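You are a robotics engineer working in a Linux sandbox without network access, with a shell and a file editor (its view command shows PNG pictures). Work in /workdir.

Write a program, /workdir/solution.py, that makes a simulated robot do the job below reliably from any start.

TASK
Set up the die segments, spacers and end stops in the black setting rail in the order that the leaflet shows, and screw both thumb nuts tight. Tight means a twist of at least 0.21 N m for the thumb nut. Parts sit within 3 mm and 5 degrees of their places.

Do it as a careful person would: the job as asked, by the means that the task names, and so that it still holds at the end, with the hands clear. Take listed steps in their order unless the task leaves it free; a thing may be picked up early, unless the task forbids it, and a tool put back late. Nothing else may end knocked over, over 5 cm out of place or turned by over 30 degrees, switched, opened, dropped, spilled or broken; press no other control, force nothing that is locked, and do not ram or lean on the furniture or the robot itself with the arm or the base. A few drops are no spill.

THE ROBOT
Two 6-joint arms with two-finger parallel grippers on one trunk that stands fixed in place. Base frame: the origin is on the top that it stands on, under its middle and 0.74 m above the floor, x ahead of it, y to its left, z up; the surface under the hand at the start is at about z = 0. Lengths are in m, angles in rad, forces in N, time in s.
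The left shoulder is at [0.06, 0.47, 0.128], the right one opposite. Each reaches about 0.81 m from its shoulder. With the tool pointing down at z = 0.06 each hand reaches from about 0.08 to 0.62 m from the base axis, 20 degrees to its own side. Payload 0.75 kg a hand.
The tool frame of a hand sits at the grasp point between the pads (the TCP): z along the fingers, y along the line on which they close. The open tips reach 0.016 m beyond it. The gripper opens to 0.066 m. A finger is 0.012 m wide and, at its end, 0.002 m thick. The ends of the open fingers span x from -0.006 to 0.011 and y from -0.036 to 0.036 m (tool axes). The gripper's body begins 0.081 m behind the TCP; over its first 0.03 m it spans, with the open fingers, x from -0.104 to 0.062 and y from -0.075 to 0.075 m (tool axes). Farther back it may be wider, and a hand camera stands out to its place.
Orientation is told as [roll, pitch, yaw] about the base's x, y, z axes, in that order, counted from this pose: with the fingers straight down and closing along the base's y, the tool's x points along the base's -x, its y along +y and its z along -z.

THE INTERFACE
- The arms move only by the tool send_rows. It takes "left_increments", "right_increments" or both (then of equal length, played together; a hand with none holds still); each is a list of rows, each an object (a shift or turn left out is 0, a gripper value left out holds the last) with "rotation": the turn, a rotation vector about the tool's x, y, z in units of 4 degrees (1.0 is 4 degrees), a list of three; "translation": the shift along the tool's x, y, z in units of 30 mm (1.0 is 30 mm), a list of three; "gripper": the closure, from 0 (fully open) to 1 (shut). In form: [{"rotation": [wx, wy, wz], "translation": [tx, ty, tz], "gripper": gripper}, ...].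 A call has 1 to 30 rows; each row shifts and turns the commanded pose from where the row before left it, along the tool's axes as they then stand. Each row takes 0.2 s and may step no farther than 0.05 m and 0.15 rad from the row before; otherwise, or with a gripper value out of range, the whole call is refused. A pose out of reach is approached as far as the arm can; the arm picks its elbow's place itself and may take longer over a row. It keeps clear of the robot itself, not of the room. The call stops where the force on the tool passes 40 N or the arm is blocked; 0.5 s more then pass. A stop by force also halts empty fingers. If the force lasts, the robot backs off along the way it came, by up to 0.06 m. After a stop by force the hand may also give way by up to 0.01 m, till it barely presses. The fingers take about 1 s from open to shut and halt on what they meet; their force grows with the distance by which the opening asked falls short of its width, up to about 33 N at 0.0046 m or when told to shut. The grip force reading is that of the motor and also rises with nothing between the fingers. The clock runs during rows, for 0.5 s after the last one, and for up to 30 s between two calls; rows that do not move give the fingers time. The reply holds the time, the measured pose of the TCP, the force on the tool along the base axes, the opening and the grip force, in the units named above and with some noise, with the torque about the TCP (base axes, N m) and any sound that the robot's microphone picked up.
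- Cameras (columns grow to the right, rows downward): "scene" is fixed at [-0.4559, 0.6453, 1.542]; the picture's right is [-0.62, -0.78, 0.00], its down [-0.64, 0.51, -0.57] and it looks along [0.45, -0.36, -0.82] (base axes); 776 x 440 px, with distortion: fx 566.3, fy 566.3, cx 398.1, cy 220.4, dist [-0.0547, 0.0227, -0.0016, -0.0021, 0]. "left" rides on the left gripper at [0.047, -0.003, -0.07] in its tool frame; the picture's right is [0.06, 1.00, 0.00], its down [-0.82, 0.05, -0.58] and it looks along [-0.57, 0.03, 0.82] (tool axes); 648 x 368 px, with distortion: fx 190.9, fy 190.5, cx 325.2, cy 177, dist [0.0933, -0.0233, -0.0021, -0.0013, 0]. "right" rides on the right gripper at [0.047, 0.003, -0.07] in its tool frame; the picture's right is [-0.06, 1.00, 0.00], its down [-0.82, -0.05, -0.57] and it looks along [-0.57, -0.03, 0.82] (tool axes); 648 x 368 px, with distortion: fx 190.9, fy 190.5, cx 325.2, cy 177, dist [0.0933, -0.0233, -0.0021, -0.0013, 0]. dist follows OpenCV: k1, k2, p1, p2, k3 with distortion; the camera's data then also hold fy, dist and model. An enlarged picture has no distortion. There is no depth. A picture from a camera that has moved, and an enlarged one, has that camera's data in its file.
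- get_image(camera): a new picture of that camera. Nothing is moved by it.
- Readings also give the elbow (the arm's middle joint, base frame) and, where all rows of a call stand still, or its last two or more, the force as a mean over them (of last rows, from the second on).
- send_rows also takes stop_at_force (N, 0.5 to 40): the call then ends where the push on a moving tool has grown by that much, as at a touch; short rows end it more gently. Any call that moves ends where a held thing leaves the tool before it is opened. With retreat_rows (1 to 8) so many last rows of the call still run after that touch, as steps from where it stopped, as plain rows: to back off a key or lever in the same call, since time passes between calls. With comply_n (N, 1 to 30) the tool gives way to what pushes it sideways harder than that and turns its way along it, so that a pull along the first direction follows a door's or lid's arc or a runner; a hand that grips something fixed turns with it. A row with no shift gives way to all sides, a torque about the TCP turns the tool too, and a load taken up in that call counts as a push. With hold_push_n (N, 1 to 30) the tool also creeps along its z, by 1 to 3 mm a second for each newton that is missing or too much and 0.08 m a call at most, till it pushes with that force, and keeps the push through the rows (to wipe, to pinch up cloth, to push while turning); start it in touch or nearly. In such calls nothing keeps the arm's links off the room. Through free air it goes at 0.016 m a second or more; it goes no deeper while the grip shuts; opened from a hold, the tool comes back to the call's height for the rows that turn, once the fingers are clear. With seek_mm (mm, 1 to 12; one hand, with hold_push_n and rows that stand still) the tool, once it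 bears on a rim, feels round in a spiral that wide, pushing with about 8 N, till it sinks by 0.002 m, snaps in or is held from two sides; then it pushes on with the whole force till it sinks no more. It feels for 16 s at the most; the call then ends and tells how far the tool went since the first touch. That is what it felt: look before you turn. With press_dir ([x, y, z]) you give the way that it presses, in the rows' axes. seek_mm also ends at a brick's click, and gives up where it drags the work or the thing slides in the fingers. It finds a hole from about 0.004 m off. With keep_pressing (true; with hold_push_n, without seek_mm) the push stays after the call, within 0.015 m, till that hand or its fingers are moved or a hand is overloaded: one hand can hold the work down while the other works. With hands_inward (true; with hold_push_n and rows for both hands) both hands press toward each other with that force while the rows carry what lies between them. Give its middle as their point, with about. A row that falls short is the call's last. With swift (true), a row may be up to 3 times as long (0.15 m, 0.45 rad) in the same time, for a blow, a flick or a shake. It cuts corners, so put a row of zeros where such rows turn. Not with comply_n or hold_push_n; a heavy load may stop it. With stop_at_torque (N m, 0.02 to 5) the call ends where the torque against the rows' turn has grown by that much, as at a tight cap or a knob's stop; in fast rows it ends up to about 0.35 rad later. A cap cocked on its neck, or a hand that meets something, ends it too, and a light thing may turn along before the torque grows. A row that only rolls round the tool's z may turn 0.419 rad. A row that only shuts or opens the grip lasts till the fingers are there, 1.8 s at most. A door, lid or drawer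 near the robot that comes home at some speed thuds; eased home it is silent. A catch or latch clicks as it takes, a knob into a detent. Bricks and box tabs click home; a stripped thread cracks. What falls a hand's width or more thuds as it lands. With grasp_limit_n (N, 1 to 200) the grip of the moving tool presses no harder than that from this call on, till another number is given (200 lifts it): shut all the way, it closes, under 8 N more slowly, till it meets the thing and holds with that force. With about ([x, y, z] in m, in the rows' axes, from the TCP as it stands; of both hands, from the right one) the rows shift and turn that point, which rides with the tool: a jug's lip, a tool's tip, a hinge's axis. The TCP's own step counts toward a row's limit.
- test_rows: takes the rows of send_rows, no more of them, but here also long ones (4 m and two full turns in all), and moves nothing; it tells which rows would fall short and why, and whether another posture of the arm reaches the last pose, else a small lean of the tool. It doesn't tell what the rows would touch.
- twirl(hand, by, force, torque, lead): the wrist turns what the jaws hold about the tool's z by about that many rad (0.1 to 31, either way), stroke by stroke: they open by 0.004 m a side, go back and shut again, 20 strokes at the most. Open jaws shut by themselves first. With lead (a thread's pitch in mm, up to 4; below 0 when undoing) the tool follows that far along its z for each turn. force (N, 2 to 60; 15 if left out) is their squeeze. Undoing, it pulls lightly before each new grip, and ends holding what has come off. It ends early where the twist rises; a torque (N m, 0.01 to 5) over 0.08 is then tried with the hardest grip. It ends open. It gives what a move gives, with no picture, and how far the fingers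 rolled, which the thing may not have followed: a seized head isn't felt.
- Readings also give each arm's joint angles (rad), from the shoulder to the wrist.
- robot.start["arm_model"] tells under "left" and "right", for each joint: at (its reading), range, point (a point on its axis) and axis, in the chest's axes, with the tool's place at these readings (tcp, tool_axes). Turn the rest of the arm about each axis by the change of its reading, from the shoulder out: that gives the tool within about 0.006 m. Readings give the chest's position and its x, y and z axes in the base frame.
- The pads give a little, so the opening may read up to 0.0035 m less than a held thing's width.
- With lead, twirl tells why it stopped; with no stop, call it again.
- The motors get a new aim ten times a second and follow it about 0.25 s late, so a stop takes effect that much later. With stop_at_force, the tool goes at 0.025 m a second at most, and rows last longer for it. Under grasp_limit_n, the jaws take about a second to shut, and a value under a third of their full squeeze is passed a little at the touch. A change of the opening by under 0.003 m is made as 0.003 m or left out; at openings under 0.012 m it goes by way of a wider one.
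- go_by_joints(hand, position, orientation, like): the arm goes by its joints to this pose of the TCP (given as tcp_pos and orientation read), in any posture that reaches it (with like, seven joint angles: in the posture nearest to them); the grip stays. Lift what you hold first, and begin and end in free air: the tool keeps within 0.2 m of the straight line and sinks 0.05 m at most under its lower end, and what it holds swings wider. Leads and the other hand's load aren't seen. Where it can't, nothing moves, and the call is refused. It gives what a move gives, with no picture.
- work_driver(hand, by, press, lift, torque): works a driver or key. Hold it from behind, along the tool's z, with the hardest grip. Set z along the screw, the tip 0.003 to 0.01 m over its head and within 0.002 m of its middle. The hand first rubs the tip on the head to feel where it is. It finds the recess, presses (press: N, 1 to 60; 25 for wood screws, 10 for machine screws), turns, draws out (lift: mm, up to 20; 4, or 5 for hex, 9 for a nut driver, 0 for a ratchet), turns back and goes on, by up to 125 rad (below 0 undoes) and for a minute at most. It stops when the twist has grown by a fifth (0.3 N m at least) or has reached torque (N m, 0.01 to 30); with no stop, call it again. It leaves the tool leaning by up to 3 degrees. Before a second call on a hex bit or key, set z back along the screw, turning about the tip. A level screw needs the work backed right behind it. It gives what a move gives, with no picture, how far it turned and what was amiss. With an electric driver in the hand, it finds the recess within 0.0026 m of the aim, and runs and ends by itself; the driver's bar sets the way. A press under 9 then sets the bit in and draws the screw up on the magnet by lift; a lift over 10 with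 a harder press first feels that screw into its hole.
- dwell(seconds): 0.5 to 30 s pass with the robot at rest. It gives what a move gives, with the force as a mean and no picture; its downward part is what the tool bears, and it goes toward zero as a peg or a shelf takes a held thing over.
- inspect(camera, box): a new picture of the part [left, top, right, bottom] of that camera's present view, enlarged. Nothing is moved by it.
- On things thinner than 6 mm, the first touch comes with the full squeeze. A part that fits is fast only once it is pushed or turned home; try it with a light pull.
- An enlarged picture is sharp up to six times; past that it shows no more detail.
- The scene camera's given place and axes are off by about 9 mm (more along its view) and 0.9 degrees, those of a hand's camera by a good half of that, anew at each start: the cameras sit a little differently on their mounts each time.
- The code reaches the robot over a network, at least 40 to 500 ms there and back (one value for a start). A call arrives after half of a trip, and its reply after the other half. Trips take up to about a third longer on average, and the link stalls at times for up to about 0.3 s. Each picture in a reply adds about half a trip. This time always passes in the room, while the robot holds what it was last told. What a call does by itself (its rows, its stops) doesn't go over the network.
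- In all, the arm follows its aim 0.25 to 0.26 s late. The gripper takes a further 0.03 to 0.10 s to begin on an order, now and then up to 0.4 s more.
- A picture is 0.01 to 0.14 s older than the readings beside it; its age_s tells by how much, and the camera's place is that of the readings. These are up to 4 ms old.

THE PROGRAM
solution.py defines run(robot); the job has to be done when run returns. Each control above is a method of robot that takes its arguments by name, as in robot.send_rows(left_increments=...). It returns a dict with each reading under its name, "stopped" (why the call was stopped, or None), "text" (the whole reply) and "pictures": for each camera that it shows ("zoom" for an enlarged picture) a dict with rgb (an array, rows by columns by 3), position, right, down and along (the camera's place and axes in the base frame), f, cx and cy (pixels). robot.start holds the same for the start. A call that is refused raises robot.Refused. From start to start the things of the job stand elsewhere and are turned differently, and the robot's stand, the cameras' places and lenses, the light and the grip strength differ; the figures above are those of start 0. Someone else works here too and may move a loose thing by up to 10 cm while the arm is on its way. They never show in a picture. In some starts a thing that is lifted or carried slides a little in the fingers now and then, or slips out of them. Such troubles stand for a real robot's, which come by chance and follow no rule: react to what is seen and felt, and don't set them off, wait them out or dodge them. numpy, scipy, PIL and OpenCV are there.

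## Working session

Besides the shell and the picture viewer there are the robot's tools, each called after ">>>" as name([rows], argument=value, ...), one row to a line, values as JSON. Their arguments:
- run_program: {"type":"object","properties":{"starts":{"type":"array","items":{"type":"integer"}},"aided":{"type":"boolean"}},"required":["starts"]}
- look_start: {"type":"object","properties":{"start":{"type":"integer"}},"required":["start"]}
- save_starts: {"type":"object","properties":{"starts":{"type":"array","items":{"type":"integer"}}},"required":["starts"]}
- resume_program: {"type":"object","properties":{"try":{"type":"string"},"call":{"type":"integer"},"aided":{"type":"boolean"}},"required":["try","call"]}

Start 0 reads:
time: 0.0
left_tcp_pos: [0.279, 0.0793, 0.2717]
left_orientation: [0.011, 0.005, -0.002]
left_wrist_force: [1.2, -0.5, 0.2]
left_moment: [-0.01, 0.03, -0.01]
left_gripper_width: 0.0659
left_gripper_force: 0.0
left_joint angles: [1.059, 0.363, 0.0, 0.925, 0.0, 1.866, 1.058]
left_elbow: [0.1389, 0.3288, 0.3868]
right_tcp_pos: [0.3208, -0.151, 0.2895]
right_orientation: [-0.007, 0.005, 0.0]
right_wrist_force: [0.5, -0.1, -0.5]
right_moment: [-0.03, 0.03, 0.02]
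right_gripper_width: 0.0659
right_gripper_force: 0.1
right_joint angles: [0.885, 0.227, 0.0, 1.066, 0.0, 1.859, 0.885]
right_elbow: [0.1389, -0.3729, 0.4069]
chest position: [-0.0, 0.0002, 0.128]
chest axes: [[1.0, 0.0, 0.0], [0.0, 1.0, 0.0], [0.0, 0.0, 1.0]]
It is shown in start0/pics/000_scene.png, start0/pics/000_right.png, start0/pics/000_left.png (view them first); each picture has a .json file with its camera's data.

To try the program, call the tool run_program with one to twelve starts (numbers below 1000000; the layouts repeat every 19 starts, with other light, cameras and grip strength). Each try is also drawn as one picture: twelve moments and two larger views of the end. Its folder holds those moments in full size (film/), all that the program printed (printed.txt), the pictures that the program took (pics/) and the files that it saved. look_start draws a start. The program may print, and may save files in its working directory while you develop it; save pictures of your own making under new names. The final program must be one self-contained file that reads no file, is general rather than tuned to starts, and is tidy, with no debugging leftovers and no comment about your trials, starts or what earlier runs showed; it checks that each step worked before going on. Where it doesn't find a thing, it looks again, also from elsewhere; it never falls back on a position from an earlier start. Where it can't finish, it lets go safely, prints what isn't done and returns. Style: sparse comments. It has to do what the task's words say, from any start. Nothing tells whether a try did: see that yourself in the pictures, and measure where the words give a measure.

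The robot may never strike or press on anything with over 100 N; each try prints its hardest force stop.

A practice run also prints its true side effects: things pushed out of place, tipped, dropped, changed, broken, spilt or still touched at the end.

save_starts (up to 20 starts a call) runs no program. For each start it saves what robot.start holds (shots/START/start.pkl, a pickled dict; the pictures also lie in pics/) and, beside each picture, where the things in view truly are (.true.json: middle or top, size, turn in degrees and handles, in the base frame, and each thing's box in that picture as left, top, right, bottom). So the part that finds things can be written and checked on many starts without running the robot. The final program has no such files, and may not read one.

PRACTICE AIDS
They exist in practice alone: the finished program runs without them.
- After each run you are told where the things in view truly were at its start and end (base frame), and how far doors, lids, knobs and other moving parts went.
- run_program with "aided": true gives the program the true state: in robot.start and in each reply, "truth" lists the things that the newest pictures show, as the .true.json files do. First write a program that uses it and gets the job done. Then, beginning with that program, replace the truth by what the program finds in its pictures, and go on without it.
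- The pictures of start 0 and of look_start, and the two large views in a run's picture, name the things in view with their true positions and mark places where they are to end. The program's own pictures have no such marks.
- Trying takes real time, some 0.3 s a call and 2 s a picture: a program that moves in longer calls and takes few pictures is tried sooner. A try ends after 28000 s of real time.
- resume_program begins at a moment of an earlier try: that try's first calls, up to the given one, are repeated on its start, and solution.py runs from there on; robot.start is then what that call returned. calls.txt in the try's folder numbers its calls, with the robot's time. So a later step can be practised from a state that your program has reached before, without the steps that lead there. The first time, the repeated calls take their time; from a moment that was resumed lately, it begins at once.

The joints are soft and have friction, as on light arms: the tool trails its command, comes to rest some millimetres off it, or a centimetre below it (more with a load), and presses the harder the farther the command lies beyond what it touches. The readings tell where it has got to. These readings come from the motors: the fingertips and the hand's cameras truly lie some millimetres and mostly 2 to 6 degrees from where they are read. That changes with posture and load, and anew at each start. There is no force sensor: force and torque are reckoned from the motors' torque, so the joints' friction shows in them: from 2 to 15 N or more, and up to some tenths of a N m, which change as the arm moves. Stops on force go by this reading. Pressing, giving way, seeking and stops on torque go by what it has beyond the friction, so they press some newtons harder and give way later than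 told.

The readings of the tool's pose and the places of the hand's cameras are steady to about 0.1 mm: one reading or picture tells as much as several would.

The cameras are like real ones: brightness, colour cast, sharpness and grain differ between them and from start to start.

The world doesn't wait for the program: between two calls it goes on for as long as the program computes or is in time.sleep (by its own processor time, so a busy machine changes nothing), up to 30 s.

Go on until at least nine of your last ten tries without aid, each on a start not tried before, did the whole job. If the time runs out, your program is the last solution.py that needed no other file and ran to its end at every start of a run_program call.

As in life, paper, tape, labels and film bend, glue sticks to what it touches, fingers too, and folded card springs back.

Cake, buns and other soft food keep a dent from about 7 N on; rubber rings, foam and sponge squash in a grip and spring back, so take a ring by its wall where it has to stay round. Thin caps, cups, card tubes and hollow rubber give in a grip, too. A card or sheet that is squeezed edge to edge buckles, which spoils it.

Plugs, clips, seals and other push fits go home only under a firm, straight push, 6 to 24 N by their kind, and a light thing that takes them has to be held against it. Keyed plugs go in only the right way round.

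```bash
cd /workdir; ls -laR . | head -50; cat start0/pics/*.json; nproc; free -g; python3 -c "import cv2, scipy, numpy; print(cv2.__version__, scipy.__version__, numpy.__version__)"
```

```text
.:
total 16
drwxr-xr-x  4 agent agent 4096 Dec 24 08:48 .
drwxr-xr-x 22 root  root  4096 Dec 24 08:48 ..
drwxr-xr-x  2 agent agent 4096 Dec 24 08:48 pics
drwxr-xr-x  3 agent agent 4096 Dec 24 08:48 start0

./pics:
total 8
drwxr-xr-x 2 agent agent 4096 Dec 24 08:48 .
drwxr-xr-x 4 agent agent 4096 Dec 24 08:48 ..

./start0:
total 12
drwxr-xr-x 3 agent agent 4096 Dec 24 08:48 .
drwxr-xr-x 4 agent agent 4096 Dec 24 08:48 ..
drwxr-xr-x 2 agent agent 4096 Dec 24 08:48 pics

./start0/pics:
total 1096
drwxr-xr-x 2 agent agent   4096 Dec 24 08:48 .
drwxr-xr-x 3 agent agent   4096 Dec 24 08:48 ..
-rw-r--r-- 1 agent agent    276 Jan  1  1970 000_left.json
-rw-r--r-- 1 agent agent 346735 Jan  1  1970 000_left.png
-rw-r--r-- 1 agent agent    279 Jan  1  1970 000_right.json
-rw-r--r-- 1 agent agent 283851 Jan  1  1970 000_right.png
-rw-r--r-- 1 agent agent    278 Jan  1  1970 000_scene.json
-rw-r--r-- 1 agent agent 464743 Jan  1  1970 000_scene.png
{"position": [0.2325, 0.0747, 0.3408], "right": [-0.0571, 0.9984, 0.0108], "down": [0.8197, 0.0407, 0.5715], "along": [0.57, 0.0414, -0.8206], "f": 190.9, "cx": 325.2, "cy": 177.0, "fy": 190.5, "dist": [0.0933, -0.0233, -0.0021, -0.0013, 0], "model": "radial", "age_s": 0.029}{"position": [0.2735, -0.1472, 0.3602], "right": [0.0606, 0.9982, -0.0078], "down": [0.8198, -0.0454, 0.5709], "along": [0.5695, -0.041, -0.821], "f": 190.9, "cx": 325.2, "cy": 177.0, "fy": 190.5, "dist": [0.0933, -0.0233, -0.0021, -0.0013, 0], "model": "radial", "age_s": 0.015}{"position": [-0.4559, 0.6453, 1.542], "right": [-0.6207, -0.7841, 0.0], "down": [-0.6418, 0.508, -0.5745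], "along": [0.4504, -0.3566, -0.8185], "f": 566.3, "cx": 398.1, "cy": 220.4, "fy": 566.3, "dist": [-0.0547, 0.0227, -0.0016, -0.0021, 0], "model": "radial", "age_s": 0.015}2
               total        used        free      shared  buff/cache   available
Mem:               3           0           3           0           0           3
Swap:              0           0           0
4.12.0 1.16.1 2.3.5
```

View /workdir/start0/pics/000_scene.png

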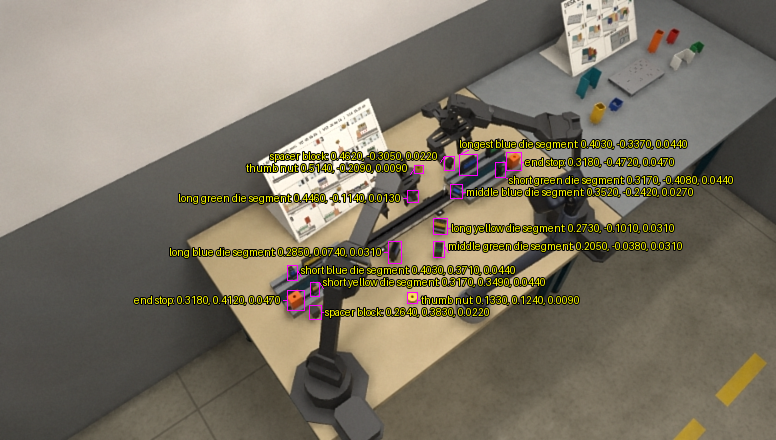

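View /workdir/start0/pics/000_right.png

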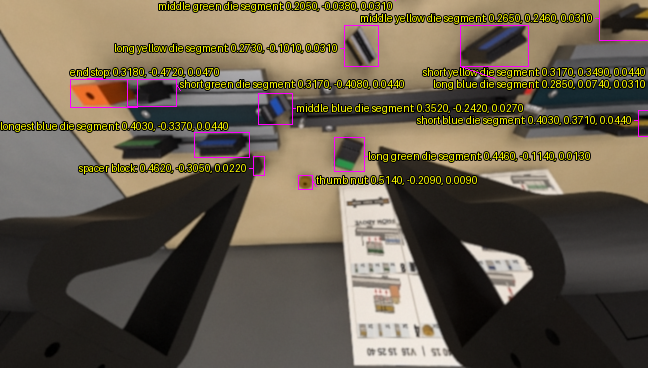

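View /workdir/start0/pics/000_left.png

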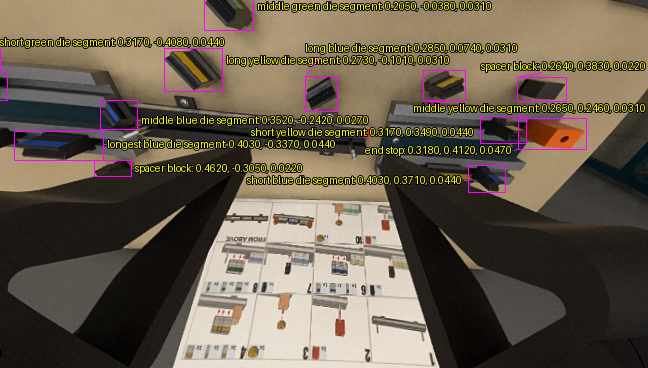

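>>> save_starts(starts=[0,1,2,3,4,5,6,7,8,9,10,11,12,13,14,15,16,17,18,19])

```text
shots/0: start.pkl, pics/000_scene.true.json, pics/000_right.true.json, pics/000_left.true.json
shots/1: start.pkl, pics/000_scene.true.json, pics/000_right.true.json, pics/000_left.true.json
shots/2: start.pkl, pics/000_scene.true.json, pics/000_right.true.json, pics/000_left.true.json
shots/3: start.pkl, pics/000_scene.true.json, pics/000_right.true.json, pics/000_left.true.json
shots/4: start.pkl, pics/000_scene.true.json, pics/000_right.true.json, pics/000_left.true.json
shots/5: start.pkl, pics/000_scene.true.json, pics/000_right.true.json, pics/000_left.true.json
shots/6: start.pkl, pics/000_scene.true.json, pics/000_right.true.json, pics/000_left.true.json
shots/7: start.pkl, pics/000_scene.true.json, pics/000_right.true.json, pics/000_left.true.json
shots/8: start.pkl, pics/000_scene.true.json, pics/000_right.true.json, pics/000_left.true.json
shots/9: start.pkl, pics/000_scene.true.json, pics/000_right.true.json, pics/000_left.true.json
shots/10: start.pkl, pics/000_scene.true.json, pics/000_right.true.json, pics/000_left.true.json
shots/11: start.pkl, pics/000_scene.true.json, pics/000_right.true.json, pics/000_left.true.json
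shots/12: start.pkl, pics/000_scene.true.json, pics/000_right.true.json, pics/000_left.true.json
shots/13: start.pkl, pics/000_scene.true.json, pics/000_right.true.json, pics/000_left.true.json
shots/14: start.pkl, pics/000_scene.true.json, pics/000_right.true.json, pics/000_left.true.json
shots/15: start.pkl, pics/000_scene.true.json, pics/000_right.true.json, pics/000_left.true.json
shots/16: start.pkl, pics/000_scene.true.json, pics/000_right.true.json, pics/000_left.true.json
shots/17: start.pkl, pics/000_scene.true.json, pics/000_right.true.json, pics/000_left.true.json
shots/18: start.pkl, pics/000_scene.true.json, pics/000_right.true.json, pics/000_left.true.json
shots/19: start.pkl, pics/000_scene.true.json, pics/000_right.true.json, pics/000_left.true.json
```

>>> look_start(start=1)

```text
time: 0.0
left_tcp_pos: [0.3074, 0.176, 0.2517]
left_orientation: [0.007, 0.007, -0.002]
left_wrist_force: [-1.0, 0.3, -0.1]
left_moment: [-0.02, -0.02, 0.01]
left_gripper_width: 0.066
left_gripper_force: 0.1
left_joint angles: [0.871, 0.096, 0.0, 1.372, 0.0, 1.684, 0.869]
left_elbow: [0.117, 0.4029, 0.421]
right_tcp_pos: [0.2809, -0.0709, 0.2917]
right_orientation: [-0.012, 0.006, 0.0]
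right_wrist_force: [0.6, 0.5, -0.1]
right_moment: [0.01, 0.0, -0.01]
right_gripper_width: 0.066
right_gripper_force: 0.1
right_joint angles: [1.065, 0.447, 0.0, 0.719, 0.0, 1.99, 1.063]
right_elbow: [0.1489, -0.3099, 0.3729]
chest position: [0.0001, -0.0001, 0.1281]
chest axes: [[1.0, 0.0, 0.0], [0.0, 1.0, 0.0], [0.0, 0.0, 1.0]]
pictures: runs/002_start1/pics/000_scene.png, runs/002_start1/pics/000_right.png, runs/002_start1/pics/000_left.png
```

```bash
cd /workdir; ls shots/0/pics; cat shots/0/pics/000_scene.true.json; echo; python3 -c "
import pickle
d=pickle.load(open('shots/0/start.pkl','rb'))
for k,v in d.items():
    if k!='pictures': print(k,':',v)
for k,v in d['pictures'].items(): print(k,{a:(b if a!='rgb' else b.shape) for a,b in v.items()})
"; pip list 2>/dev/null
```

```text
000_left.json
000_left.png
000_left.true.json
000_right.json
000_right.png
000_right.true.json
000_scene.json
000_scene.png
000_scene.true.json
{"time_s": 0.0, "things": [{"name": "end stop", "centre": [0.318, 0.412, 0.047], "size": [0.036, 0.026, 0.054], "yaw": -90.0, "tilt": 0, "foot_top_z": [0.02, 0.074], "box": [287, 290, 304, 310]}, {"name": "long yellow die segment", "centre": [0.273, -0.101, 0.031], "size": [0.04, 0.026, 0.061], "yaw": 38.0, "tilt": 0, "foot_top_z": [0.0, 0.061], "box": [433, 218, 447, 234]}, {"name": "short yellow die segment", "centre": [0.317, 0.349, 0.044], "size": [0.015, 0.026, 0.061], "yaw": -90.0, "tilt": 0, "foot_top_z": [0.013, 0.074], "box": [310, 282, 319, 296]}, {"name": "middle yellow die segment", "centre": [0.265, 0.246, 0.031], "size": [0.025, 0.026, 0.061], "yaw": 120.0, "tilt": 0, "foot_top_z": [0.0, 0.061]}, {"name": "spacer block", "centre": [0.264, 0.383, 0.022], "size": [0.02, 0.026, 0.043], "yaw": -1.0, "tilt": 0, "foot_top_z": [0.0, 0.043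], "box": [309, 305, 321, 319]}, {"name": "middle blue die segment", "centre": [0.352, -0.242, 0.027], "size": [0.025, 0.026, 0.061], "yaw": 26.0, "tilt": 65, "foot_top_z": [0.0, 0.054], "box": [450, 184, 462, 198]}, {"name": "long blue die segment", "centre": [0.285, 0.074, 0.031], "size": [0.04, 0.026, 0.061], "yaw": -58.0, "tilt": 0, "foot_top_z": [0.0, 0.061], "box": [388, 241, 401, 263]}, {"name": "short blue die segment", "centre": [0.403, 0.371, 0.044], "size": [0.015, 0.026, 0.061], "yaw": -90.0, "tilt": 0, "foot_top_z": [0.013, 0.074], "box": [287, 265, 297, 280]}, {"name": "spacer block", "centre": [0.462, -0.305, 0.022], "size": [0.02, 0.026, 0.043], "yaw": 9.0, "tilt": 0, "foot_top_z": [0.0, 0.043], "box": [444, 156, 454, 170]}, {"name": "short green die segment", "centre": [0.317, -0.408, 0.044], "size": [0.015, 0.026, 0.061], "yaw": -90.0, "tilt": 0, "foot_top_z": [0.013, 0.074], "box": [495, 162, 505, 177]}, {"name": "middle green die segment", "centre": [0.205, -0.038, 0.031], "size": [0.025, 0.026, 0.061], "yaw": 46.0, "tilt": 0, "foot_top_z": [0.0, 0.061], "box": [433, 241, 444, 257]}, {"name": "long green die segment", "centre": [0.446, -0.114, 0.013], "size": [0.04, 0.026, 0.061], "yaw": -112.0, "tilt": 92, "foot_top_z": [-0.001, 0.027], "box": [407, 190, 418, 202]}, {"name": "end stop", "centre": [0.318, -0.472, 0.047], "size": [0.036, 0.026, 0.054], "yaw": -90.0, "tilt": 0, "foot_top_z": [0.02, 0.074], "box": [506, 152, 521, 170]}, {"name": "thumb nut", "centre": [0.133, 0.124, 0.009], "size": [0.03, 0.03, 0.018], "yaw": -127.0, "tilt": 0, "foot_top_z": [0.0, 0.018], "box": [407, 292, 417, 303]}, {"name": "thumb nut", "centre": [0.514, -0.209, 0.009], "size": [0.03, 0.03, 0.018], "yaw": -59.0, "tilt": 0, "foot_top_z": [0.0, 0.018], "box": [414, 165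, 423, 173]}, {"name": "longest blue die segment", "centre": [0.403, -0.337, 0.044], "size": [0.06, 0.026, 0.061], "yaw": -90.0, "tilt": 0, "foot_top_z": [0.013, 0.074], "box": [459, 154, 477, 175]}]}
stopped : None
text : time: 0.0
left_tcp_pos: [0.279, 0.0793, 0.2717]
left_orientation: [0.011, 0.005, -0.002]
left_wrist_force: [1.2, -0.5, 0.2]
left_moment: [-0.01, 0.03, -0.01]
left_gripper_width: 0.0659
left_gripper_force: 0.0
left_joint angles: [1.059, 0.363, 0.0, 0.925, 0.0, 1.866, 1.058]
left_elbow: [0.1389, 0.3288, 0.3868]
right_tcp_pos: [0.3208, -0.151, 0.2895]
right_orientation: [-0.007, 0.005, 0.0]
right_wrist_force: [0.5, -0.1, -0.5]
right_moment: [-0.03, 0.03, 0.02]
right_gripper_width: 0.0659
right_gripper_force: 0.1
right_joint angles: [0.885, 0.227, 0.0, 1.066, 0.0, 1.859, 0.885]
right_elbow: [0.1389, -0.3729, 0.4069]
chest position: [-0.0, 0.0002, 0.128]
chest axes: [[1.0, 0.0, 0.0], [0.0, 1.0, 0.0], [0.0, 0.0, 1.0]]
time : 0.0
left_tcp_pos : [0.279, 0.0793, 0.2717]
left_orientation : [0.011, 0.005, -0.002]
left_wrist_force : [1.2, -0.5, 0.2]
left_moment : [-0.01, 0.03, -0.01]
left_gripper_width : 0.0659
left_gripper_force : 0.0
left_joint angles : [1.059, 0.363, 0.0, 0.925, 0.0, 1.866, 1.058]
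left_elbow : [0.1389, 0.3288, 0.3868]
right_tcp_pos : [0.3208, -0.151, 0.2895]
right_orientation : [-0.007, 0.005, 0.0]
right_wrist_force : [0.5, -0.1, -0.5]
right_moment : [-0.03, 0.03, 0.02]
right_gripper_width : 0.0659
right_gripper_force : 0.1
right_joint angles : [0.885, 0.227, 0.0, 1.066, 0.0, 1.859, 0.885]
right_elbow : [0.1389, -0.3729, 0.4069]
chest position : [-0.0, 0.0002, 0.128]
chest axes : [[1.0, 0.0, 0.0], [0.0, 1.0, 0.0], [0.0, 0.0, 1.0]]
arm_model : {'left': {'at': [1.05976, 0.36303, 0.0, 0.9245, 0.00017, 1.86611, 1.05732], 'range': [[-3.05433, 3.05433], [-1.81514, 1.22173], [0.0, 0.0], [0.03491, 3.10669], [-3.05433, 3.05433], [-1.8326, 2.19911], [-3.05433, 3.05433]], 'point': [[0.06, 0.47, -0.048], [0.06, 0.47, 0.0], [0.06, 0.47, 0.0], [0.1393, 0.3285, 0.2593], [0.2333, 0.161, 0.3152], [0.2802, 0.0773, 0.3432], [0.2796, 0.0784, 0.2385]], 'axis': [[0.0, 0.0, -1.0], [0.8722, 0.4892, 0.0], [0.0, 0.0, 0.0], [0.8722, 0.4892, 0.0], [-0.4697, 0.8374, -0.2795], [0.8722, 0.4891, -0.0002], [0.006, -0.0104, 0.9999]], 'slides': [False, False, False, False, False, False, False], 'tcp': [0.2791, 0.0794, 0.1435], 'tool_axes': [[-1.0, 0.0016, 0.0052], [0.0017, 0.9999, 0.0104], [-0.0052, 0.0104, -0.9999]]}, 'right': {'at': [0.88558, 0.22689, 0.0, 1.0657, 0.00017, 1.8586, 0.88506], 'range': [[-3.05433, 3.05433], [-1.81514, 1.22173], [0.0, 0.0], [0.03491, 3.10669], [-3.05433, 3.05433], [-1.8326, 2.19911], [-3.05433, 3.05433]], 'point': [[0.06, -0.47, -0.048], [0.06, -0.47, 0.0], [0.06, -0.47, 0.0], [0.1394, -0.3728, 0.2789], [0.2611, -0.2239, 0.3338], [0.322, -0.1494, 0.3613], [0.3213, -0.1502, 0.2566]], 'axis': [[0.0, 0.0, 1.0], [-0.7743, 0.6328, 0.0], [0.0, 0.0, 0.0], [-0.7743, 0.6328, 0.0], [0.6085, 0.7446, 0.2745], [-0.7743, 0.6328, 0.0002], [-0.0064, -0.0074, -1.0]],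 'slides': [False, False, False, False, False, False, False], 'tcp': [0.3208, -0.1509, 0.1616], 'tool_axes': [[-1.0, 0.0002, 0.0056], [0.0001, 1.0, -0.0074], [-0.0056, -0.0074, -1.0]]}}
scene {'position': array([-0.4559,  0.6453,  1.542 ]), 'right': array([-0.6207, -0.7841,  0.    ]), 'down': array([-0.6418,  0.508 , -0.5745]), 'along': array([ 0.4504, -0.3566, -0.8185]), 'f': 566.3, 'cx': 398.1, 'cy': 220.4, 'fy': 566.3, 'dist': array([-0.0547,  0.0227, -0.0016, -0.0021,  0.    ]), 'model': 'radial', 'age_s': 0.015, 'rgb': (440, 776, 3)}
right {'position': array([ 0.2735, -0.1472,  0.3602]), 'right': array([ 0.0606,  0.9982, -0.0078]), 'down': array([ 0.8198, -0.0454,  0.5709]), 'along': array([ 0.5695, -0.041 , -0.821 ]), 'f': 190.9, 'cx': 325.2, 'cy': 177.0, 'fy': 190.5, 'dist': array([ 0.0933, -0.0233, -0.0021, -0.0013,  0.    ]), 'model': 'radial', 'age_s': 0.015, 'rgb': (368, 648, 3)}
left {'position': array([0.2325, 0.0747, 0.3408]), 'right': array([-0.0571,  0.9984,  0.0108]), 'down': array([0.8197, 0.0407, 0.5715]), 'along': array([ 0.57  ,  0.0414, -0.8206]), 'f': 190.9, 'cx': 325.2, 'cy': 177.0, 'fy': 190.5, 'dist': array([ 0.0933, -0.0233, -0.0021, -0.0013,  0.    ]), 'model': 'radial', 'age_s': 0.029, 'rgb': (368, 648, 3)}
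```

View /workdir/runs/002_start1/pics/000_scene.png

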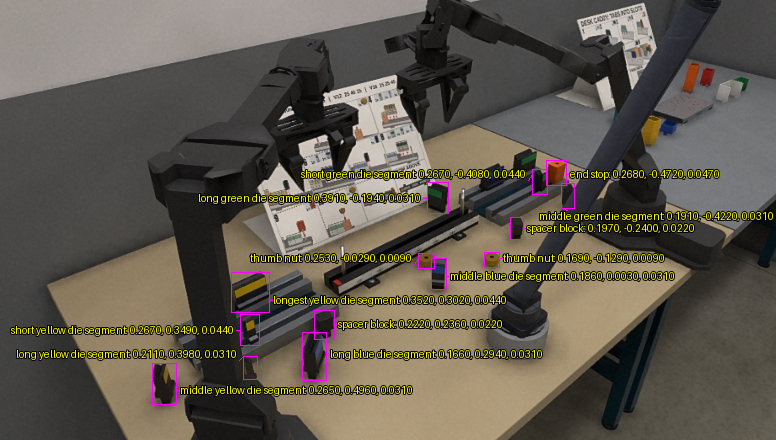

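```bash
cd /workdir; mkdir -p w; cat > w/mont.py <<'E'
import pickle, cv2, numpy as np
ims=[]
for s in range(20):
    d=pickle.load(open(f'shots/{s}/start.pkl','rb'))
    p=d['pictures']['scene']
    print(s,p['rgb'].shape,p['position'],p['f'],d['pictures']['left']['rgb'].shape,d['pictures']['left']['f'],d['pictures']['left'].get('dist'),d['pictures']['left'].get('model'),d['chest position'],d['arm_model']['left']['point'][0], d['left_tcp_pos'], d['right_tcp_pos'])
    im=cv2.resize(p['rgb'][:,:,::-1],(776,440)).copy()
    cv2.putText(im,str(s),(10,30),0,1,(0,0,255),2)
    ims.append(im)
for k in range(4):
    sub=ims[k*6:k*6+6]
    while len(sub)<6: sub.append(ims[0]*0)
    cv2.imwrite(f'w/m{k}.png',np.vstack([np.hstack(sub[i*2:i*2+2]) for i in range(3)]))
E
python3 w/mont.py; python3 -m pip list 2>/dev/null; which gcc g++ cc clang; python3 --version; python3 -c "help('modules')" 2>/dev/null | tail -80
```

```text
0 (440, 776, 3) [-0.4559  0.6453  1.542 ] 566.3 (368, 648, 3) 190.9 [ 0.0933 -0.0233 -0.0021 -0.0013  0.    ] radial [-0.0, 0.0002, 0.128] [0.06, 0.47, -0.048] [0.279, 0.0793, 0.2717] [0.3208, -0.151, 0.2895]
1 (440, 776, 3) [-0.401   0.6163  0.6842] 566.3 (368, 648, 3) 190.9 [ 0.0933 -0.0233 -0.0021 -0.0013  0.    ] radial [0.0001, -0.0001, 0.1281] [0.06, 0.47, -0.048] [0.3074, 0.176, 0.2517] [0.2809, -0.0709, 0.2917]
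2 (440, 776, 3) [-0.1317 -0.6504  0.9255] 405.9 (368, 648, 3) 190.9 [ 0.0933 -0.0233 -0.0021 -0.0013  0.    ] radial [0.0001, -0.0002, 0.128] [0.06, 0.47, -0.048] [0.2875, 0.207, 0.3054] [0.3419, -0.0933, 0.2502]
3 (440, 776, 3) [-0.2448 -0.5989  0.7621] 506.3 (368, 648, 3) 190.9 [ 0.0933 -0.0233 -0.0021 -0.0013  0.    ] radial [0.0, 0.0001, 0.128] [0.06, 0.47, -0.048] [0.3244, 0.1437, 0.2508] [0.3214, -0.1494, 0.2507]
4 (440, 776, 3) [-0.6759 -0.7763  1.4282] 566.3 (368, 648, 3) 190.9 [ 0.0933 -0.0233 -0.0021 -0.0013  0.    ] radial [-0.0001, -0.0001, 0.1279] [0.06, 0.47, -0.048] [0.2761, 0.2225, 0.3149] [0.3492, -0.061, 0.2497]
5 (440, 776, 3) [-0.1459 -0.7607  1.1853] 546.1 (368, 648, 3) 190.9 [ 0.0933 -0.0233 -0.0021 -0.0013  0.    ] radial [-0.0001, 0.0001, 0.128] [0.06, 0.47, -0.048] [0.3328, 0.1219, 0.2514] [0.3161, -0.1594, 0.2517]
6 (440, 776, 3) [-0.3177  0.7858  1.0719] 566.3 (368, 648, 3) 190.9 [ 0.0933 -0.0233 -0.0021 -0.0013  0.    ] radial [-0.0, -0.0, 0.128] [0.06, 0.47, -0.048] [0.3517, 0.2276, 0.2519] [0.3343, -0.118, 0.2723]
7 (440, 776, 3) [-0.2148 -0.5332  0.859 ] 488.0 (368, 648, 3) 190.9 [ 0.0933 -0.0233 -0.0021 -0.0013  0.    ] radial [0.0, -0.0, 0.128] [0.06, 0.47, -0.048] [0.3109, 0.1704, 0.2811] [0.3155, -0.1612, 0.292]
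8 (440, 776, 3) [-0.5538  1.5629  1.5586] 566.3 (368, 648, 3) 190.9 [ 0.0933 -0.0233 -0.0021 -0.0013  0.    ] radial [-0.0001, -0.0001, 0.128] [0.06, 0.47, -0.048] [0.3064, 0.1784, 0.2521] [0.2794, -0.0782, 0.2732]
9 (440, 776, 3) [-0.4346  0.9436  0.8313] 566.3 (368, 648, 3) 190.9 [ 0.0933 -0.0233 -0.0021 -0.0013  0.    ] radial [0.0, -0.0002, 0.1279] [0.06, 0.47, -0.048] [0.313, 0.1666, 0.2954] [0.2791, -0.0779, 0.2897]
10 (440, 776, 3) [-0.2096  0.3798  1.4066] 566.3 (368, 648, 3) 190.9 [ 0.0933 -0.0233 -0.0021 -0.0013  0.    ] radial [-0.0, 0.0001, 0.1281] [0.06, 0.47, -0.048] [0.2804, 0.0769, 0.2965] [0.308, -0.1758, 0.252]
11 (440, 776, 3) [-0.561  -0.8193  1.4753] 566.3 (368, 648, 3) 190.9 [ 0.0933 -0.0233 -0.0021 -0.0013  0.    ] radial [-0.0001, -0.0, 0.128] [0.06, 0.47, -0.048] [0.3332, 0.1222, 0.2499] [0.3086, -0.1733, 0.2514]
12 (440, 776, 3) [-0.4555 -0.7412  1.0213] 566.3 (368, 648, 3) 190.9 [ 0.0933 -0.0233 -0.0021 -0.0013  0.    ] radial [0.0001, -0.0002, 0.128] [0.06, 0.47, -0.048] [0.3472, 0.0729, 0.2494] [0.3058, -0.1789, 0.2517]
13 (440, 776, 3) [0.111  0.7739 0.7997] 447.6 (368, 648, 3) 190.9 [ 0.0933 -0.0233 -0.0021 -0.0013  0.    ] radial [0.0001, -0.0, 0.1279] [0.06, 0.47, -0.048] [0.3151, 0.1634, 0.251] [0.348, -0.0681, 0.2494]
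14 (440, 776, 3) [-0.2927  0.6286  0.6686] 566.3 (368, 648, 3) 190.9 [ 0.0933 -0.0233 -0.0021 -0.0013  0.    ] radial [-0.0, 0.0001, 0.1279] [0.06, 0.47, -0.048] [0.3258, 0.1389, 0.2512] [0.3398, -0.1002, 0.2507]
15 (440, 776, 3) [-0.3498 -1.1664  1.4026] 566.3 (368, 648, 3) 190.9 [ 0.0933 -0.0233 -0.0021 -0.0013  0.    ] radial [-0.0, 0.0, 0.1279] [0.06, 0.47, -0.048] [0.3211, 0.1508, 0.2517] [0.3207, -0.1505, 0.2518]
16 (440, 776, 3) [-0.4442 -0.9423  1.5736] 566.3 (368, 648, 3) 190.9 [ 0.0933 -0.0233 -0.0021 -0.0013  0.    ] radial [-0.0, 0.0, 0.128] [0.06, 0.47, -0.048] [0.282, 0.0702, 0.2824] [0.3964, -0.4707, 0.2792]
17 (440, 776, 3) [-0.8337 -1.1215  1.095 ] 566.3 (368, 648, 3) 190.9 [ 0.0933 -0.0233 -0.0021 -0.0013  0.    ] radial [0.0001, 0.0001, 0.1281] [0.06, 0.47, -0.048] [0.3272, 0.136, 0.2502] [0.3267, -0.1369, 0.2508]
18 (440, 776, 3) [-0.1799 -0.8548  1.0821] 566.3 (368, 648, 3) 190.9 [ 0.0933 -0.0233 -0.0021 -0.0013  0.    ] radial [-0.0001, 0.0001, 0.128] [0.06, 0.47, -0.048] [0.2988, 0.1909, 0.2754] [0.3479, -0.0685, 0.2498]
19 (440, 776, 3) [-0.1987 -0.9358  1.5213] 566.3 (368, 648, 3) 190.9 [ 0.0933 -0.0233 -0.0021 -0.0013  0.    ] radial [-0.0001, -0.0001, 0.128] [0.06, 0.47, -0.048] [0.3302, 0.1286, 0.2511] [0.3214, -0.1492, 0.2519]
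Python 3.13.15
__future__          _string             fileinput           resource
__hello__           _strptime           fnmatch             rlcompleter
__phello__          _struct             fractions           robot_link
_abc                _suggestions        fsspec              runpy
_aix_support        _symtable           ftplib              sched
_android_support    _sysconfig          functools           scipy
_apple_support      _sysconfigdata__linux_x86_64-linux-gnu gc                  secrets
_ast                _testbuffer         genericpath         select
_asyncio            _testcapi           getopt              selectors
_bisect             _testclinic         getpass             shelve
_blake2             _testclinic_limited gettext             shlex
_bz2                _testexternalinspection glfw                shutil
_codecs             _testimportmultiple glob                signal
_codecs_cn          _testinternalcapi   graphlib            site
_codecs_hk          _testlimitedcapi    grp                 smtplib
_codecs_iso2022     _testmultiphase     gzip                socket
_codecs_jp          _testsinglephase    hashlib             socketserver
_codecs_kr          _thread             heapq               sqlite3
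_codecs_tw          _threading_local    hmac                sre_compile
_collections        _tokenize           html                sre_constants
_collections_abc    _tracemalloc        http                sre_parse
_colorize           _typing             idlelib             ssl
_compat_pickle      _uuid               imaplib             stat
_compression        _warnings           importlib           statistics
_contextvars        _weakref            importlib_resources string
_csv                _weakrefset         inspect             stringprep
_ctypes             _xxtestfuzz         io                  struct
_ctypes_test        _zoneinfo           ipaddress           subprocess
_curses             abc                 itertools           symtable
_curses_panel       absl                json                sys
_datetime           antigravity         keyword             sysconfig
_dbm                argparse            linecache           syslog
_decimal            array               locale              tabnanny
_elementtree        ast                 logging             tarfile
_functools          asyncio             lzma                tempfile
_gdbm               atexit              mailbox             termios
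_hashlib            base64              marshal             test
_heapq              bdb                 math                textwrap
_imp                binascii            mimetypes           this
_interpchannels     bisect              mmap                threading
_interpqueues       builtins            modulefinder        time
_interpreters       bz2                 mujoco              timeit
_io                 cProfile            multiprocessing     tkinter
_ios_support        calendar            netrc               token
_json               cmath               ntpath              tokenize
_locale             cmd                 nturl2path          tomllib
_lsprof             code                numbers             trace
_lzma               codecs              numpy               traceback
_markupbase         codeop              opcode              tracemalloc
_md5                collections         operator            tty
_multibytecodec     colorsys            optparse            turtle
_multiprocessing    compileall          os                  turtledemo
_opcode             concurrent          pathlib             types
_opcode_metadata    configparser        pdb                 typing
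_operator           contextlib          pickle              typing_extensions
_osx_support        contextvars         pickletools         unicodedata
_pickle             copy                pkgutil             unittest
_posixshmem         copyreg             platform            urllib
_posixsubprocess    csv                 plistlib            uuid
_py_abc             ctypes              poplib              venv
_pydatetime         curses              posix               warnings
_pydecimal          cv2                 posixpath           wave
_pyio               dataclasses         pprint              weakref
_pylong             datetime            profile             webbrowser
_pyrepl             dbm                 pstats              wsgiref
_queue              decimal             pty                 xml
_random             difflib             pwd                 xmlrpc
_sha1               dis                 py_compile          xxlimited
_sha2               doctest             pyclbr              xxlimited_35
_sha3               email               pydoc               xxsubtype
_signal             encodings           pydoc_data          zipapp
_sitebuiltins       ensurepip           pyexpat             zipfile
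_socket             enum                queue               zipimport
_sqlite3            errno               quopri              zipp
_sre                etils               random              zlib
_ssl                faulthandler        re                  zoneinfo

Enter any module name to get more help.  Or, type "modules spam" to search
for modules whose name or summary contain the string "spam".
which: no gcc in (/usr/local/sbin:/usr/local/bin:/usr/sbin:/usr/bin:/sbin:/bin)
which: no g++ in (/usr/local/sbin:/usr/local/bin:/usr/sbin:/usr/bin:/sbin:/bin)
which: no cc in (/usr/local/sbin:/usr/local/bin:/usr/sbin:/usr/bin:/sbin:/bin)
which: no clang in (/usr/local/sbin:/usr/local/bin:/usr/sbin:/usr/bin:/sbin:/bin)
```

View /workdir/w/m0.png

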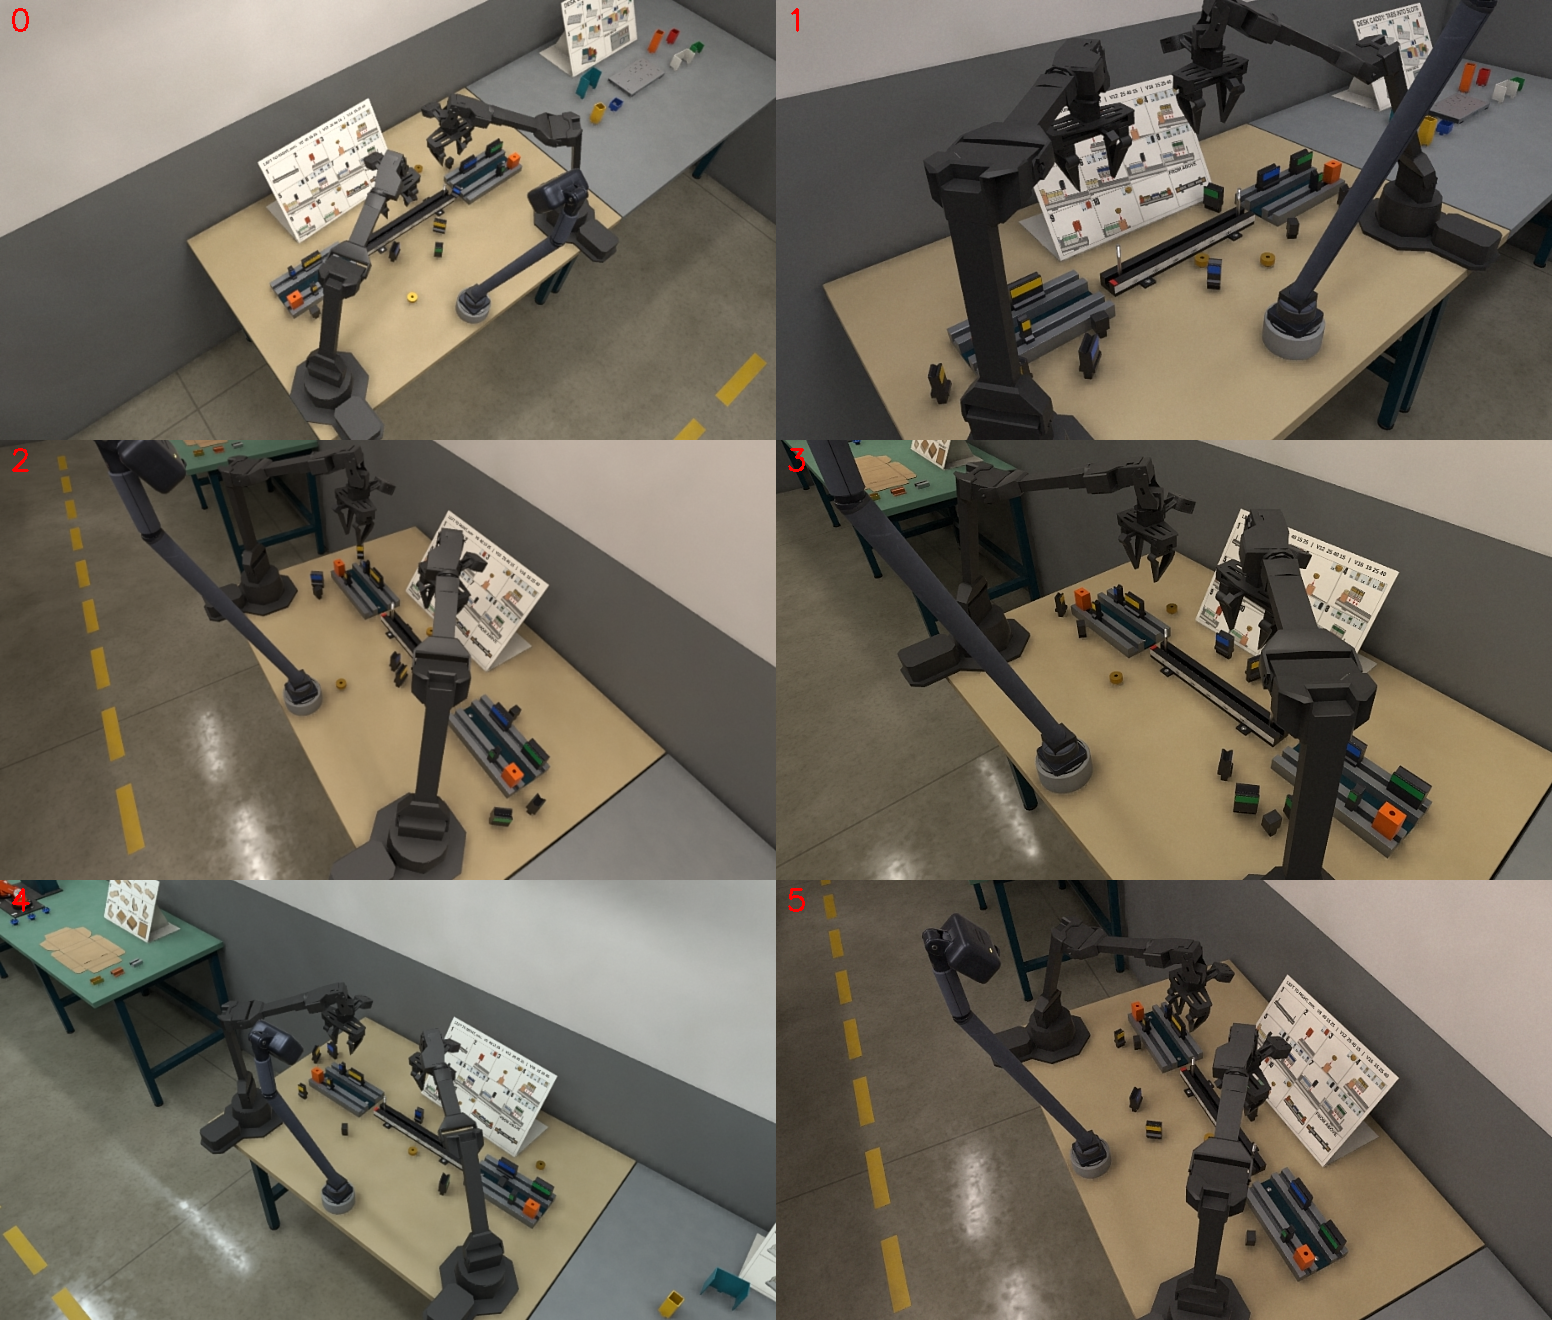

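```bash
cd /workdir; cat > w/tr.py <<'E'
import json,sys
def things(s):
    T={}
    for c in ('scene','left','right'):
        d=json.load(open(f'shots/{s}/pics/000_{c}.true.json'))
        for t in d['things']:
            T[(t['name'],tuple(t['centre']))]=t
    return [T[k] for k in sorted(T)]
if __name__=='__main__':
  for s in range(20):
    T=things(s)
    print('==',s,len(T), ' | '.join(f"{t['name'].replace(' die segment','').replace('yellow','Y').replace('green','G').replace('blue','B').replace(' block','')} {t['centre'][0]*1000:.0f},{t['centre'][1]*1000:.0f},{t['centre'][2]*1000:.0f} y{t['yaw']:.0f}"+(f" T{t['tilt']}" if t.get('tilt') else '') for t in T))
E
python3 w/tr.py
```

```text
== 0 16 end stop 318,-472,47 y-90 | end stop 318,412,47 y-90 | long B 285,74,31 y-58 | long G 446,-114,13 y-112 T92 | long Y 273,-101,31 y38 | longest B 403,-337,44 y-90 | middle B 352,-242,27 y26 T65 | middle G 205,-38,31 y46 | middle Y 265,246,31 y120 | short B 403,371,44 y-90 | short G 317,-408,44 y-90 | short Y 317,349,44 y-90 | spacer 264,383,22 y-1 | spacer 462,-305,22 y9 | thumb nut 133,124,9 y-127 | thumb nut 514,-209,9 y-59
== 1 16 end stop 268,-472,47 y-90 | end stop 268,412,47 y-90 | long B 166,294,31 y131 | long G 391,-194,31 y-168 | long Y 211,398,31 y29 | longest Y 352,302,44 y-90 | middle B 186,3,31 y-140 | middle G 191,-422,31 y-86 | middle Y 265,496,31 y149 | short B 352,371,44 y-90 | short G 267,-408,44 y-90 | short Y 267,349,44 y-90 | spacer 197,-240,22 y53 | spacer 222,236,22 y170 | thumb nut 169,-129,9 y-138 | thumb nut 253,-29,9 y178
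== 2 16 end stop 318,-472,47 y-90 | end stop 318,412,47 y-90 | long B 233,414,31 y-36 | long G 239,-530,31 y141 | long Y 260,-81,31 y30 | longest Y 402,302,44 y-90 | middle B 272,-30,31 y28 | middle G 325,-550,31 y13 | middle Y 438,485,31 y-32 | short B 402,371,44 y-90 | short G 317,-408,44 y-90 | short Y 317,349,44 y-90 | spacer 210,362,22 y103 | spacer 455,-336,22 y92 | thumb nut 109,-9,9 y-179 | thumb nut 441,29,9 y63
== 3 16 end stop 318,-472,47 y-90 | end stop 318,412,47 y-90 | long B 472,48,31 y94 | long G 188,-281,31 y131 | long Y 463,-59,31 y-14 | longest Y 402,302,44 y-90 | middle B 217,-204,31 y37 | middle G 237,-347,31 y73 | middle Y 274,457,31 y38 | short B 402,371,44 y-90 | short G 317,-408,44 y-90 | short Y 317,349,44 y-90 | spacer 190,-337,22 y78 | spacer 260,337,22 y152 | thumb nut 223,143,9 y-1 | thumb nut 500,269,9 y-153
== 4 16 end stop 317,412,47 y-90 | end stop 318,-472,47 y-90 | leaflet 604,-115,133 y-95 | long B 467,488,31 y79 | long G 237,-217,31 y21 | long Y 410,519,31 y28 | middle B 413,21,31 y-82 | middle G 435,-168,31 y-166 | middle Y 238,409,31 y94 | short B 402,371,44 y-90 | short G 318,-408,44 y-90 | short Y 317,349,44 y-90 | spacer 207,173,22 y128 | spacer 360,-349,26 y90 T40 | thumb nut 290,-51,9 y55 | thumb nut 510,-399,9 y13
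== 5 16 end stop 318,-472,47 y-90 | end stop 318,412,47 y-90 | long B 176,113,31 y-133 | long G 453,9,31 y29 | long Y 177,-2,31 y145 | longest Y 402,302,44 y-90 | middle B 438,-62,31 y-95 | middle G 266,-277,31 y130 | middle Y 228,348,31 y12 | short B 402,371,44 y-90 | short G 317,-408,44 y-90 | short Y 317,349,44 y-90 | spacer 245,-372,22 y-30 | spacer 270,315,22 y167 | thumb nut 276,-150,9 y146 | thumb nut 299,-80,9 y75
== 6 16 end stop 317,512,47 y-90 | end stop 318,-372,47 y-90 | long B 473,314,31 y-56 | long G 257,-332,31 y149 | long Y 266,1,31 y-26 | longest B 403,-237,44 y-90 | middle B 437,-90,31 y134 | middle G 198,-103,31 y22 | middle Y 279,105,31 y35 | short B 402,471,44 y-90 | short G 318,-308,44 y-90 | short Y 317,449,44 y-90 | spacer 321,215,22 y-89 | spacer 474,15,22 y-33 | thumb nut 196,115,9 y-92 | thumb nut 434,116,9 y-101
== 7 16 end stop 318,-472,47 y-90 | end stop 318,412,47 y-90 | long B 472,28,31 y-179 | long G 477,-107,31 y-51 | long Y 173,169,31 y-94 | longest Y 402,302,44 y-90 | middle B 194,-108,31 y-177 | middle G 195,-160,31 y104 | middle Y 280,477,31 y-81 | short B 402,371,44 y-90 | short G 317,-408,44 y-90 | short Y 317,349,44 y-90 | spacer 276,-232,22 y97 | spacer 476,408,22 y40 | thumb nut 285,8,9 y-27 | thumb nut 472,-42,9 y33
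== 8 16 end stop 317,412,47 y-90 | end stop 318,-472,47 y-90 | long B 252,286,31 y12 | long G 471,-38,31 y-147 | long Y 260,-85,31 y-109 | longest Y 402,302,44 y-90 | middle B 241,-284,31 y-6 | middle G 171,-158,31 y-122 | middle Y 314,495,31 y139 | short B 402,371,44 y-90 | short G 318,-408,44 y-90 | short Y 317,349,44 y-90 | spacer 235,-215,22 y151 | spacer 356,295,28 y3 | thumb nut 118,111,9 y-54 | thumb nut 201,-359,9 y28
== 9 16 end stop 318,-472,47 y-90 | end stop 318,412,47 y-90 | long B 455,502,31 y80 | long G 427,-185,31 y-162 | long Y 233,391,31 y-91 | longest Y 402,302,44 y-90 | middle B 251,-317,31 y-147 | middle G 446,-262,31 y-12 | middle Y 489,172,31 y-8 | short B 402,371,44 y-90 | short G 317,-408,44 y-90 | short Y 317,349,44 y-90 | spacer 400,121,22 y-95 | spacer 446,-365,22 y-155 | thumb nut 119,-290,9 y102 | thumb nut 187,-61,9 y177
== 10 16 end stop 268,-422,47 y-90 | end stop 268,462,47 y-90 | long B 377,-15,31 y10 | long G 413,-78,13 y-95 T92 | long Y 265,168,31 y180 | longest B 353,-287,44 y-90 | middle B 116,-139,31 y31 | middle G 168,-152,31 y27 | middle Y 156,256,31 y-14 | short B 353,421,44 y-90 | short G 267,-358,44 y-90 | short Y 267,399,44 y-90 | spacer 137,-214,22 y49 | spacer 302,520,22 y48 | thumb nut 171,98,9 y-23 | thumb nut 377,173,9 y16
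== 11 16 end stop 318,-472,47 y-90 | end stop 318,412,47 y-90 | long B 452,-42,31 y2 | long G 241,-226,31 y101 | long Y 419,61,31 y71 | longest Y 402,302,44 y-90 | middle B 476,-314,31 y-78 | middle G 267,-507,31 y1 | middle Y 501,430,31 y150 | short B 402,371,44 y-90 | short G 317,-408,44 y-90 | short Y 317,349,44 y-90 | spacer 288,173,22 y101 | spacer 454,-448,22 y38 | thumb nut 215,-110,9 y134 | thumb nut 283,-60,9 y118
== 12 16 end stop 317,412,47 y-90 | end stop 318,-472,47 y-90 | long B 263,89,12 y90 T95 | long G 183,-14,31 y127 | long Y 379,508,31 y148 | longest B 403,-337,44 y-90 | middle B 429,-63,31 y93 | middle G 267,-226,31 y45 | middle Y 272,-25,31 y-137 | short B 402,371,44 y-90 | short G 318,-408,44 y-90 | short Y 317,349,44 y-90 | spacer 237,360,22 y-120 | spacer 263,-172,10 y73 T90 | thumb nut 192,-139,9 y-111 | thumb nut 261,-127,9 y-24
== 13 16 end stop 317,512,47 y-90 | end stop 318,-372,47 y-90 | long B 263,270,31 y119 | long G 210,-303,31 y167 | long Y 224,136,31 y59 | longest B 403,-237,44 y-90 | middle B 496,-171,31 y-46 | middle G 267,-264,31 y28 | middle Y 317,153,31 y-3 | short B 402,471,44 y-90 | short G 318,-308,44 y-90 | short Y 317,449,44 y-90 | spacer 224,337,22 y-91 | spacer 278,-83,22 y119 | thumb nut 432,-46,9 y-63 | thumb nut 461,142,9 y-12
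== 14 16 end stop 267,462,47 y-90 | end stop 268,-422,47 y-90 | long B 401,163,31 y-16 | long G 136,60,31 y-15 | long Y 422,40,31 y-178 | longest B 353,-287,44 y-90 | middle B 177,-123,31 y159 | middle G 163,-71,31 y-30 | middle Y 423,327,31 y-90 | short B 352,421,44 y-90 | short G 268,-358,44 y-90 | short Y 267,399,44 y-90 | spacer 165,359,22 y-87 | spacer 365,-174,10 y-123 T90 | thumb nut 181,158,9 y127 | thumb nut 239,-39,9 y-58
== 15 16 end stop 318,-472,47 y-90 | end stop 318,412,47 y-90 | long B 262,90,31 y-78 | long G 265,-147,31 y-154 | long Y 211,332,31 y144 | longest Y 402,302,44 y-90 | middle B 324,-559,31 y82 | middle G 455,-436,31 y82 | middle Y 261,413,31 y156 | short B 402,371,44 y-90 | short G 317,-408,44 y-90 | short Y 317,349,44 y-90 | spacer 359,316,28 y-133 | spacer 362,-412,28 y150 | thumb nut 99,-106,9 y145 | thumb nut 437,-39,9 y-151
== 16 16 end stop 218,-472,47 y-90 | end stop 218,412,47 y-90 | long B 368,70,31 y-18 | long G 384,-136,31 y2 | long Y 381,385,31 y124 | longest G 303,-460,44 y-90 | middle B 372,-199,31 y25 | middle G 145,-468,54 y100 | middle Y 330,151,31 y-87 | short B 302,371,44 y-90 | short G 218,-408,44 y-90 | short Y 217,349,44 y-90 | spacer 96,-359,22 y-97 | spacer 263,488,22 y12 | thumb nut 142,1,9 y-5 | thumb nut 201,-563,9 y150
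== 17 16 end stop 318,-472,47 y-90 | end stop 318,412,47 y-90 | long B 256,454,31 y-166 | long G 267,-547,31 y-24 | long Y 469,182,31 y10 | longest Y 402,302,44 y-90 | middle B 290,-15,31 y36 | middle G 390,-541,31 y72 | middle Y 220,75,31 y55 | short B 403,371,44 y-90 | short G 317,-408,44 y-90 | short Y 317,349,44 y-90 | spacer 260,-110,10 y37 T90 | spacer 417,517,22 y-93 | thumb nut 436,93,9 y-138 | thumb nut 469,-220,9 y84
== 18 16 end stop 317,412,47 y-90 | end stop 318,-472,47 y-90 | long B 223,271,31 y104 | long G 179,-37,31 y80 | long Y 305,-48,31 y-138 | longest Y 402,302,44 y-90 | middle B 244,-79,31 y-178 | middle G 430,-63,31 y-55 | middle Y 268,458,31 y-134 | short B 402,371,44 y-90 | short G 318,-408,44 y-90 | short Y 317,349,44 y-90 | spacer 222,-200,22 y94 | spacer 451,308,22 y-70 | thumb nut 83,-240,9 y103 | thumb nut 246,-21,9 y-77
== 19 16 end stop 317,412,47 y-90 | end stop 318,-472,47 y-90 | long B 285,74,31 y-58 | long G 446,-113,13 y-112 T92 | long Y 273,-101,31 y38 | longest Y 402,302,44 y-90 | middle B 352,-242,27 y26 T65 | middle G 205,-38,31 y46 | middle Y 265,246,31 y120 | short B 402,371,44 y-90 | short G 318,-408,44 y-90 | short Y 317,349,44 y-90 | spacer 264,383,22 y-1 | spacer 462,-305,22 y9 | thumb nut 133,124,9 y-127 | thumb nut 514,-208,9 y-59
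```

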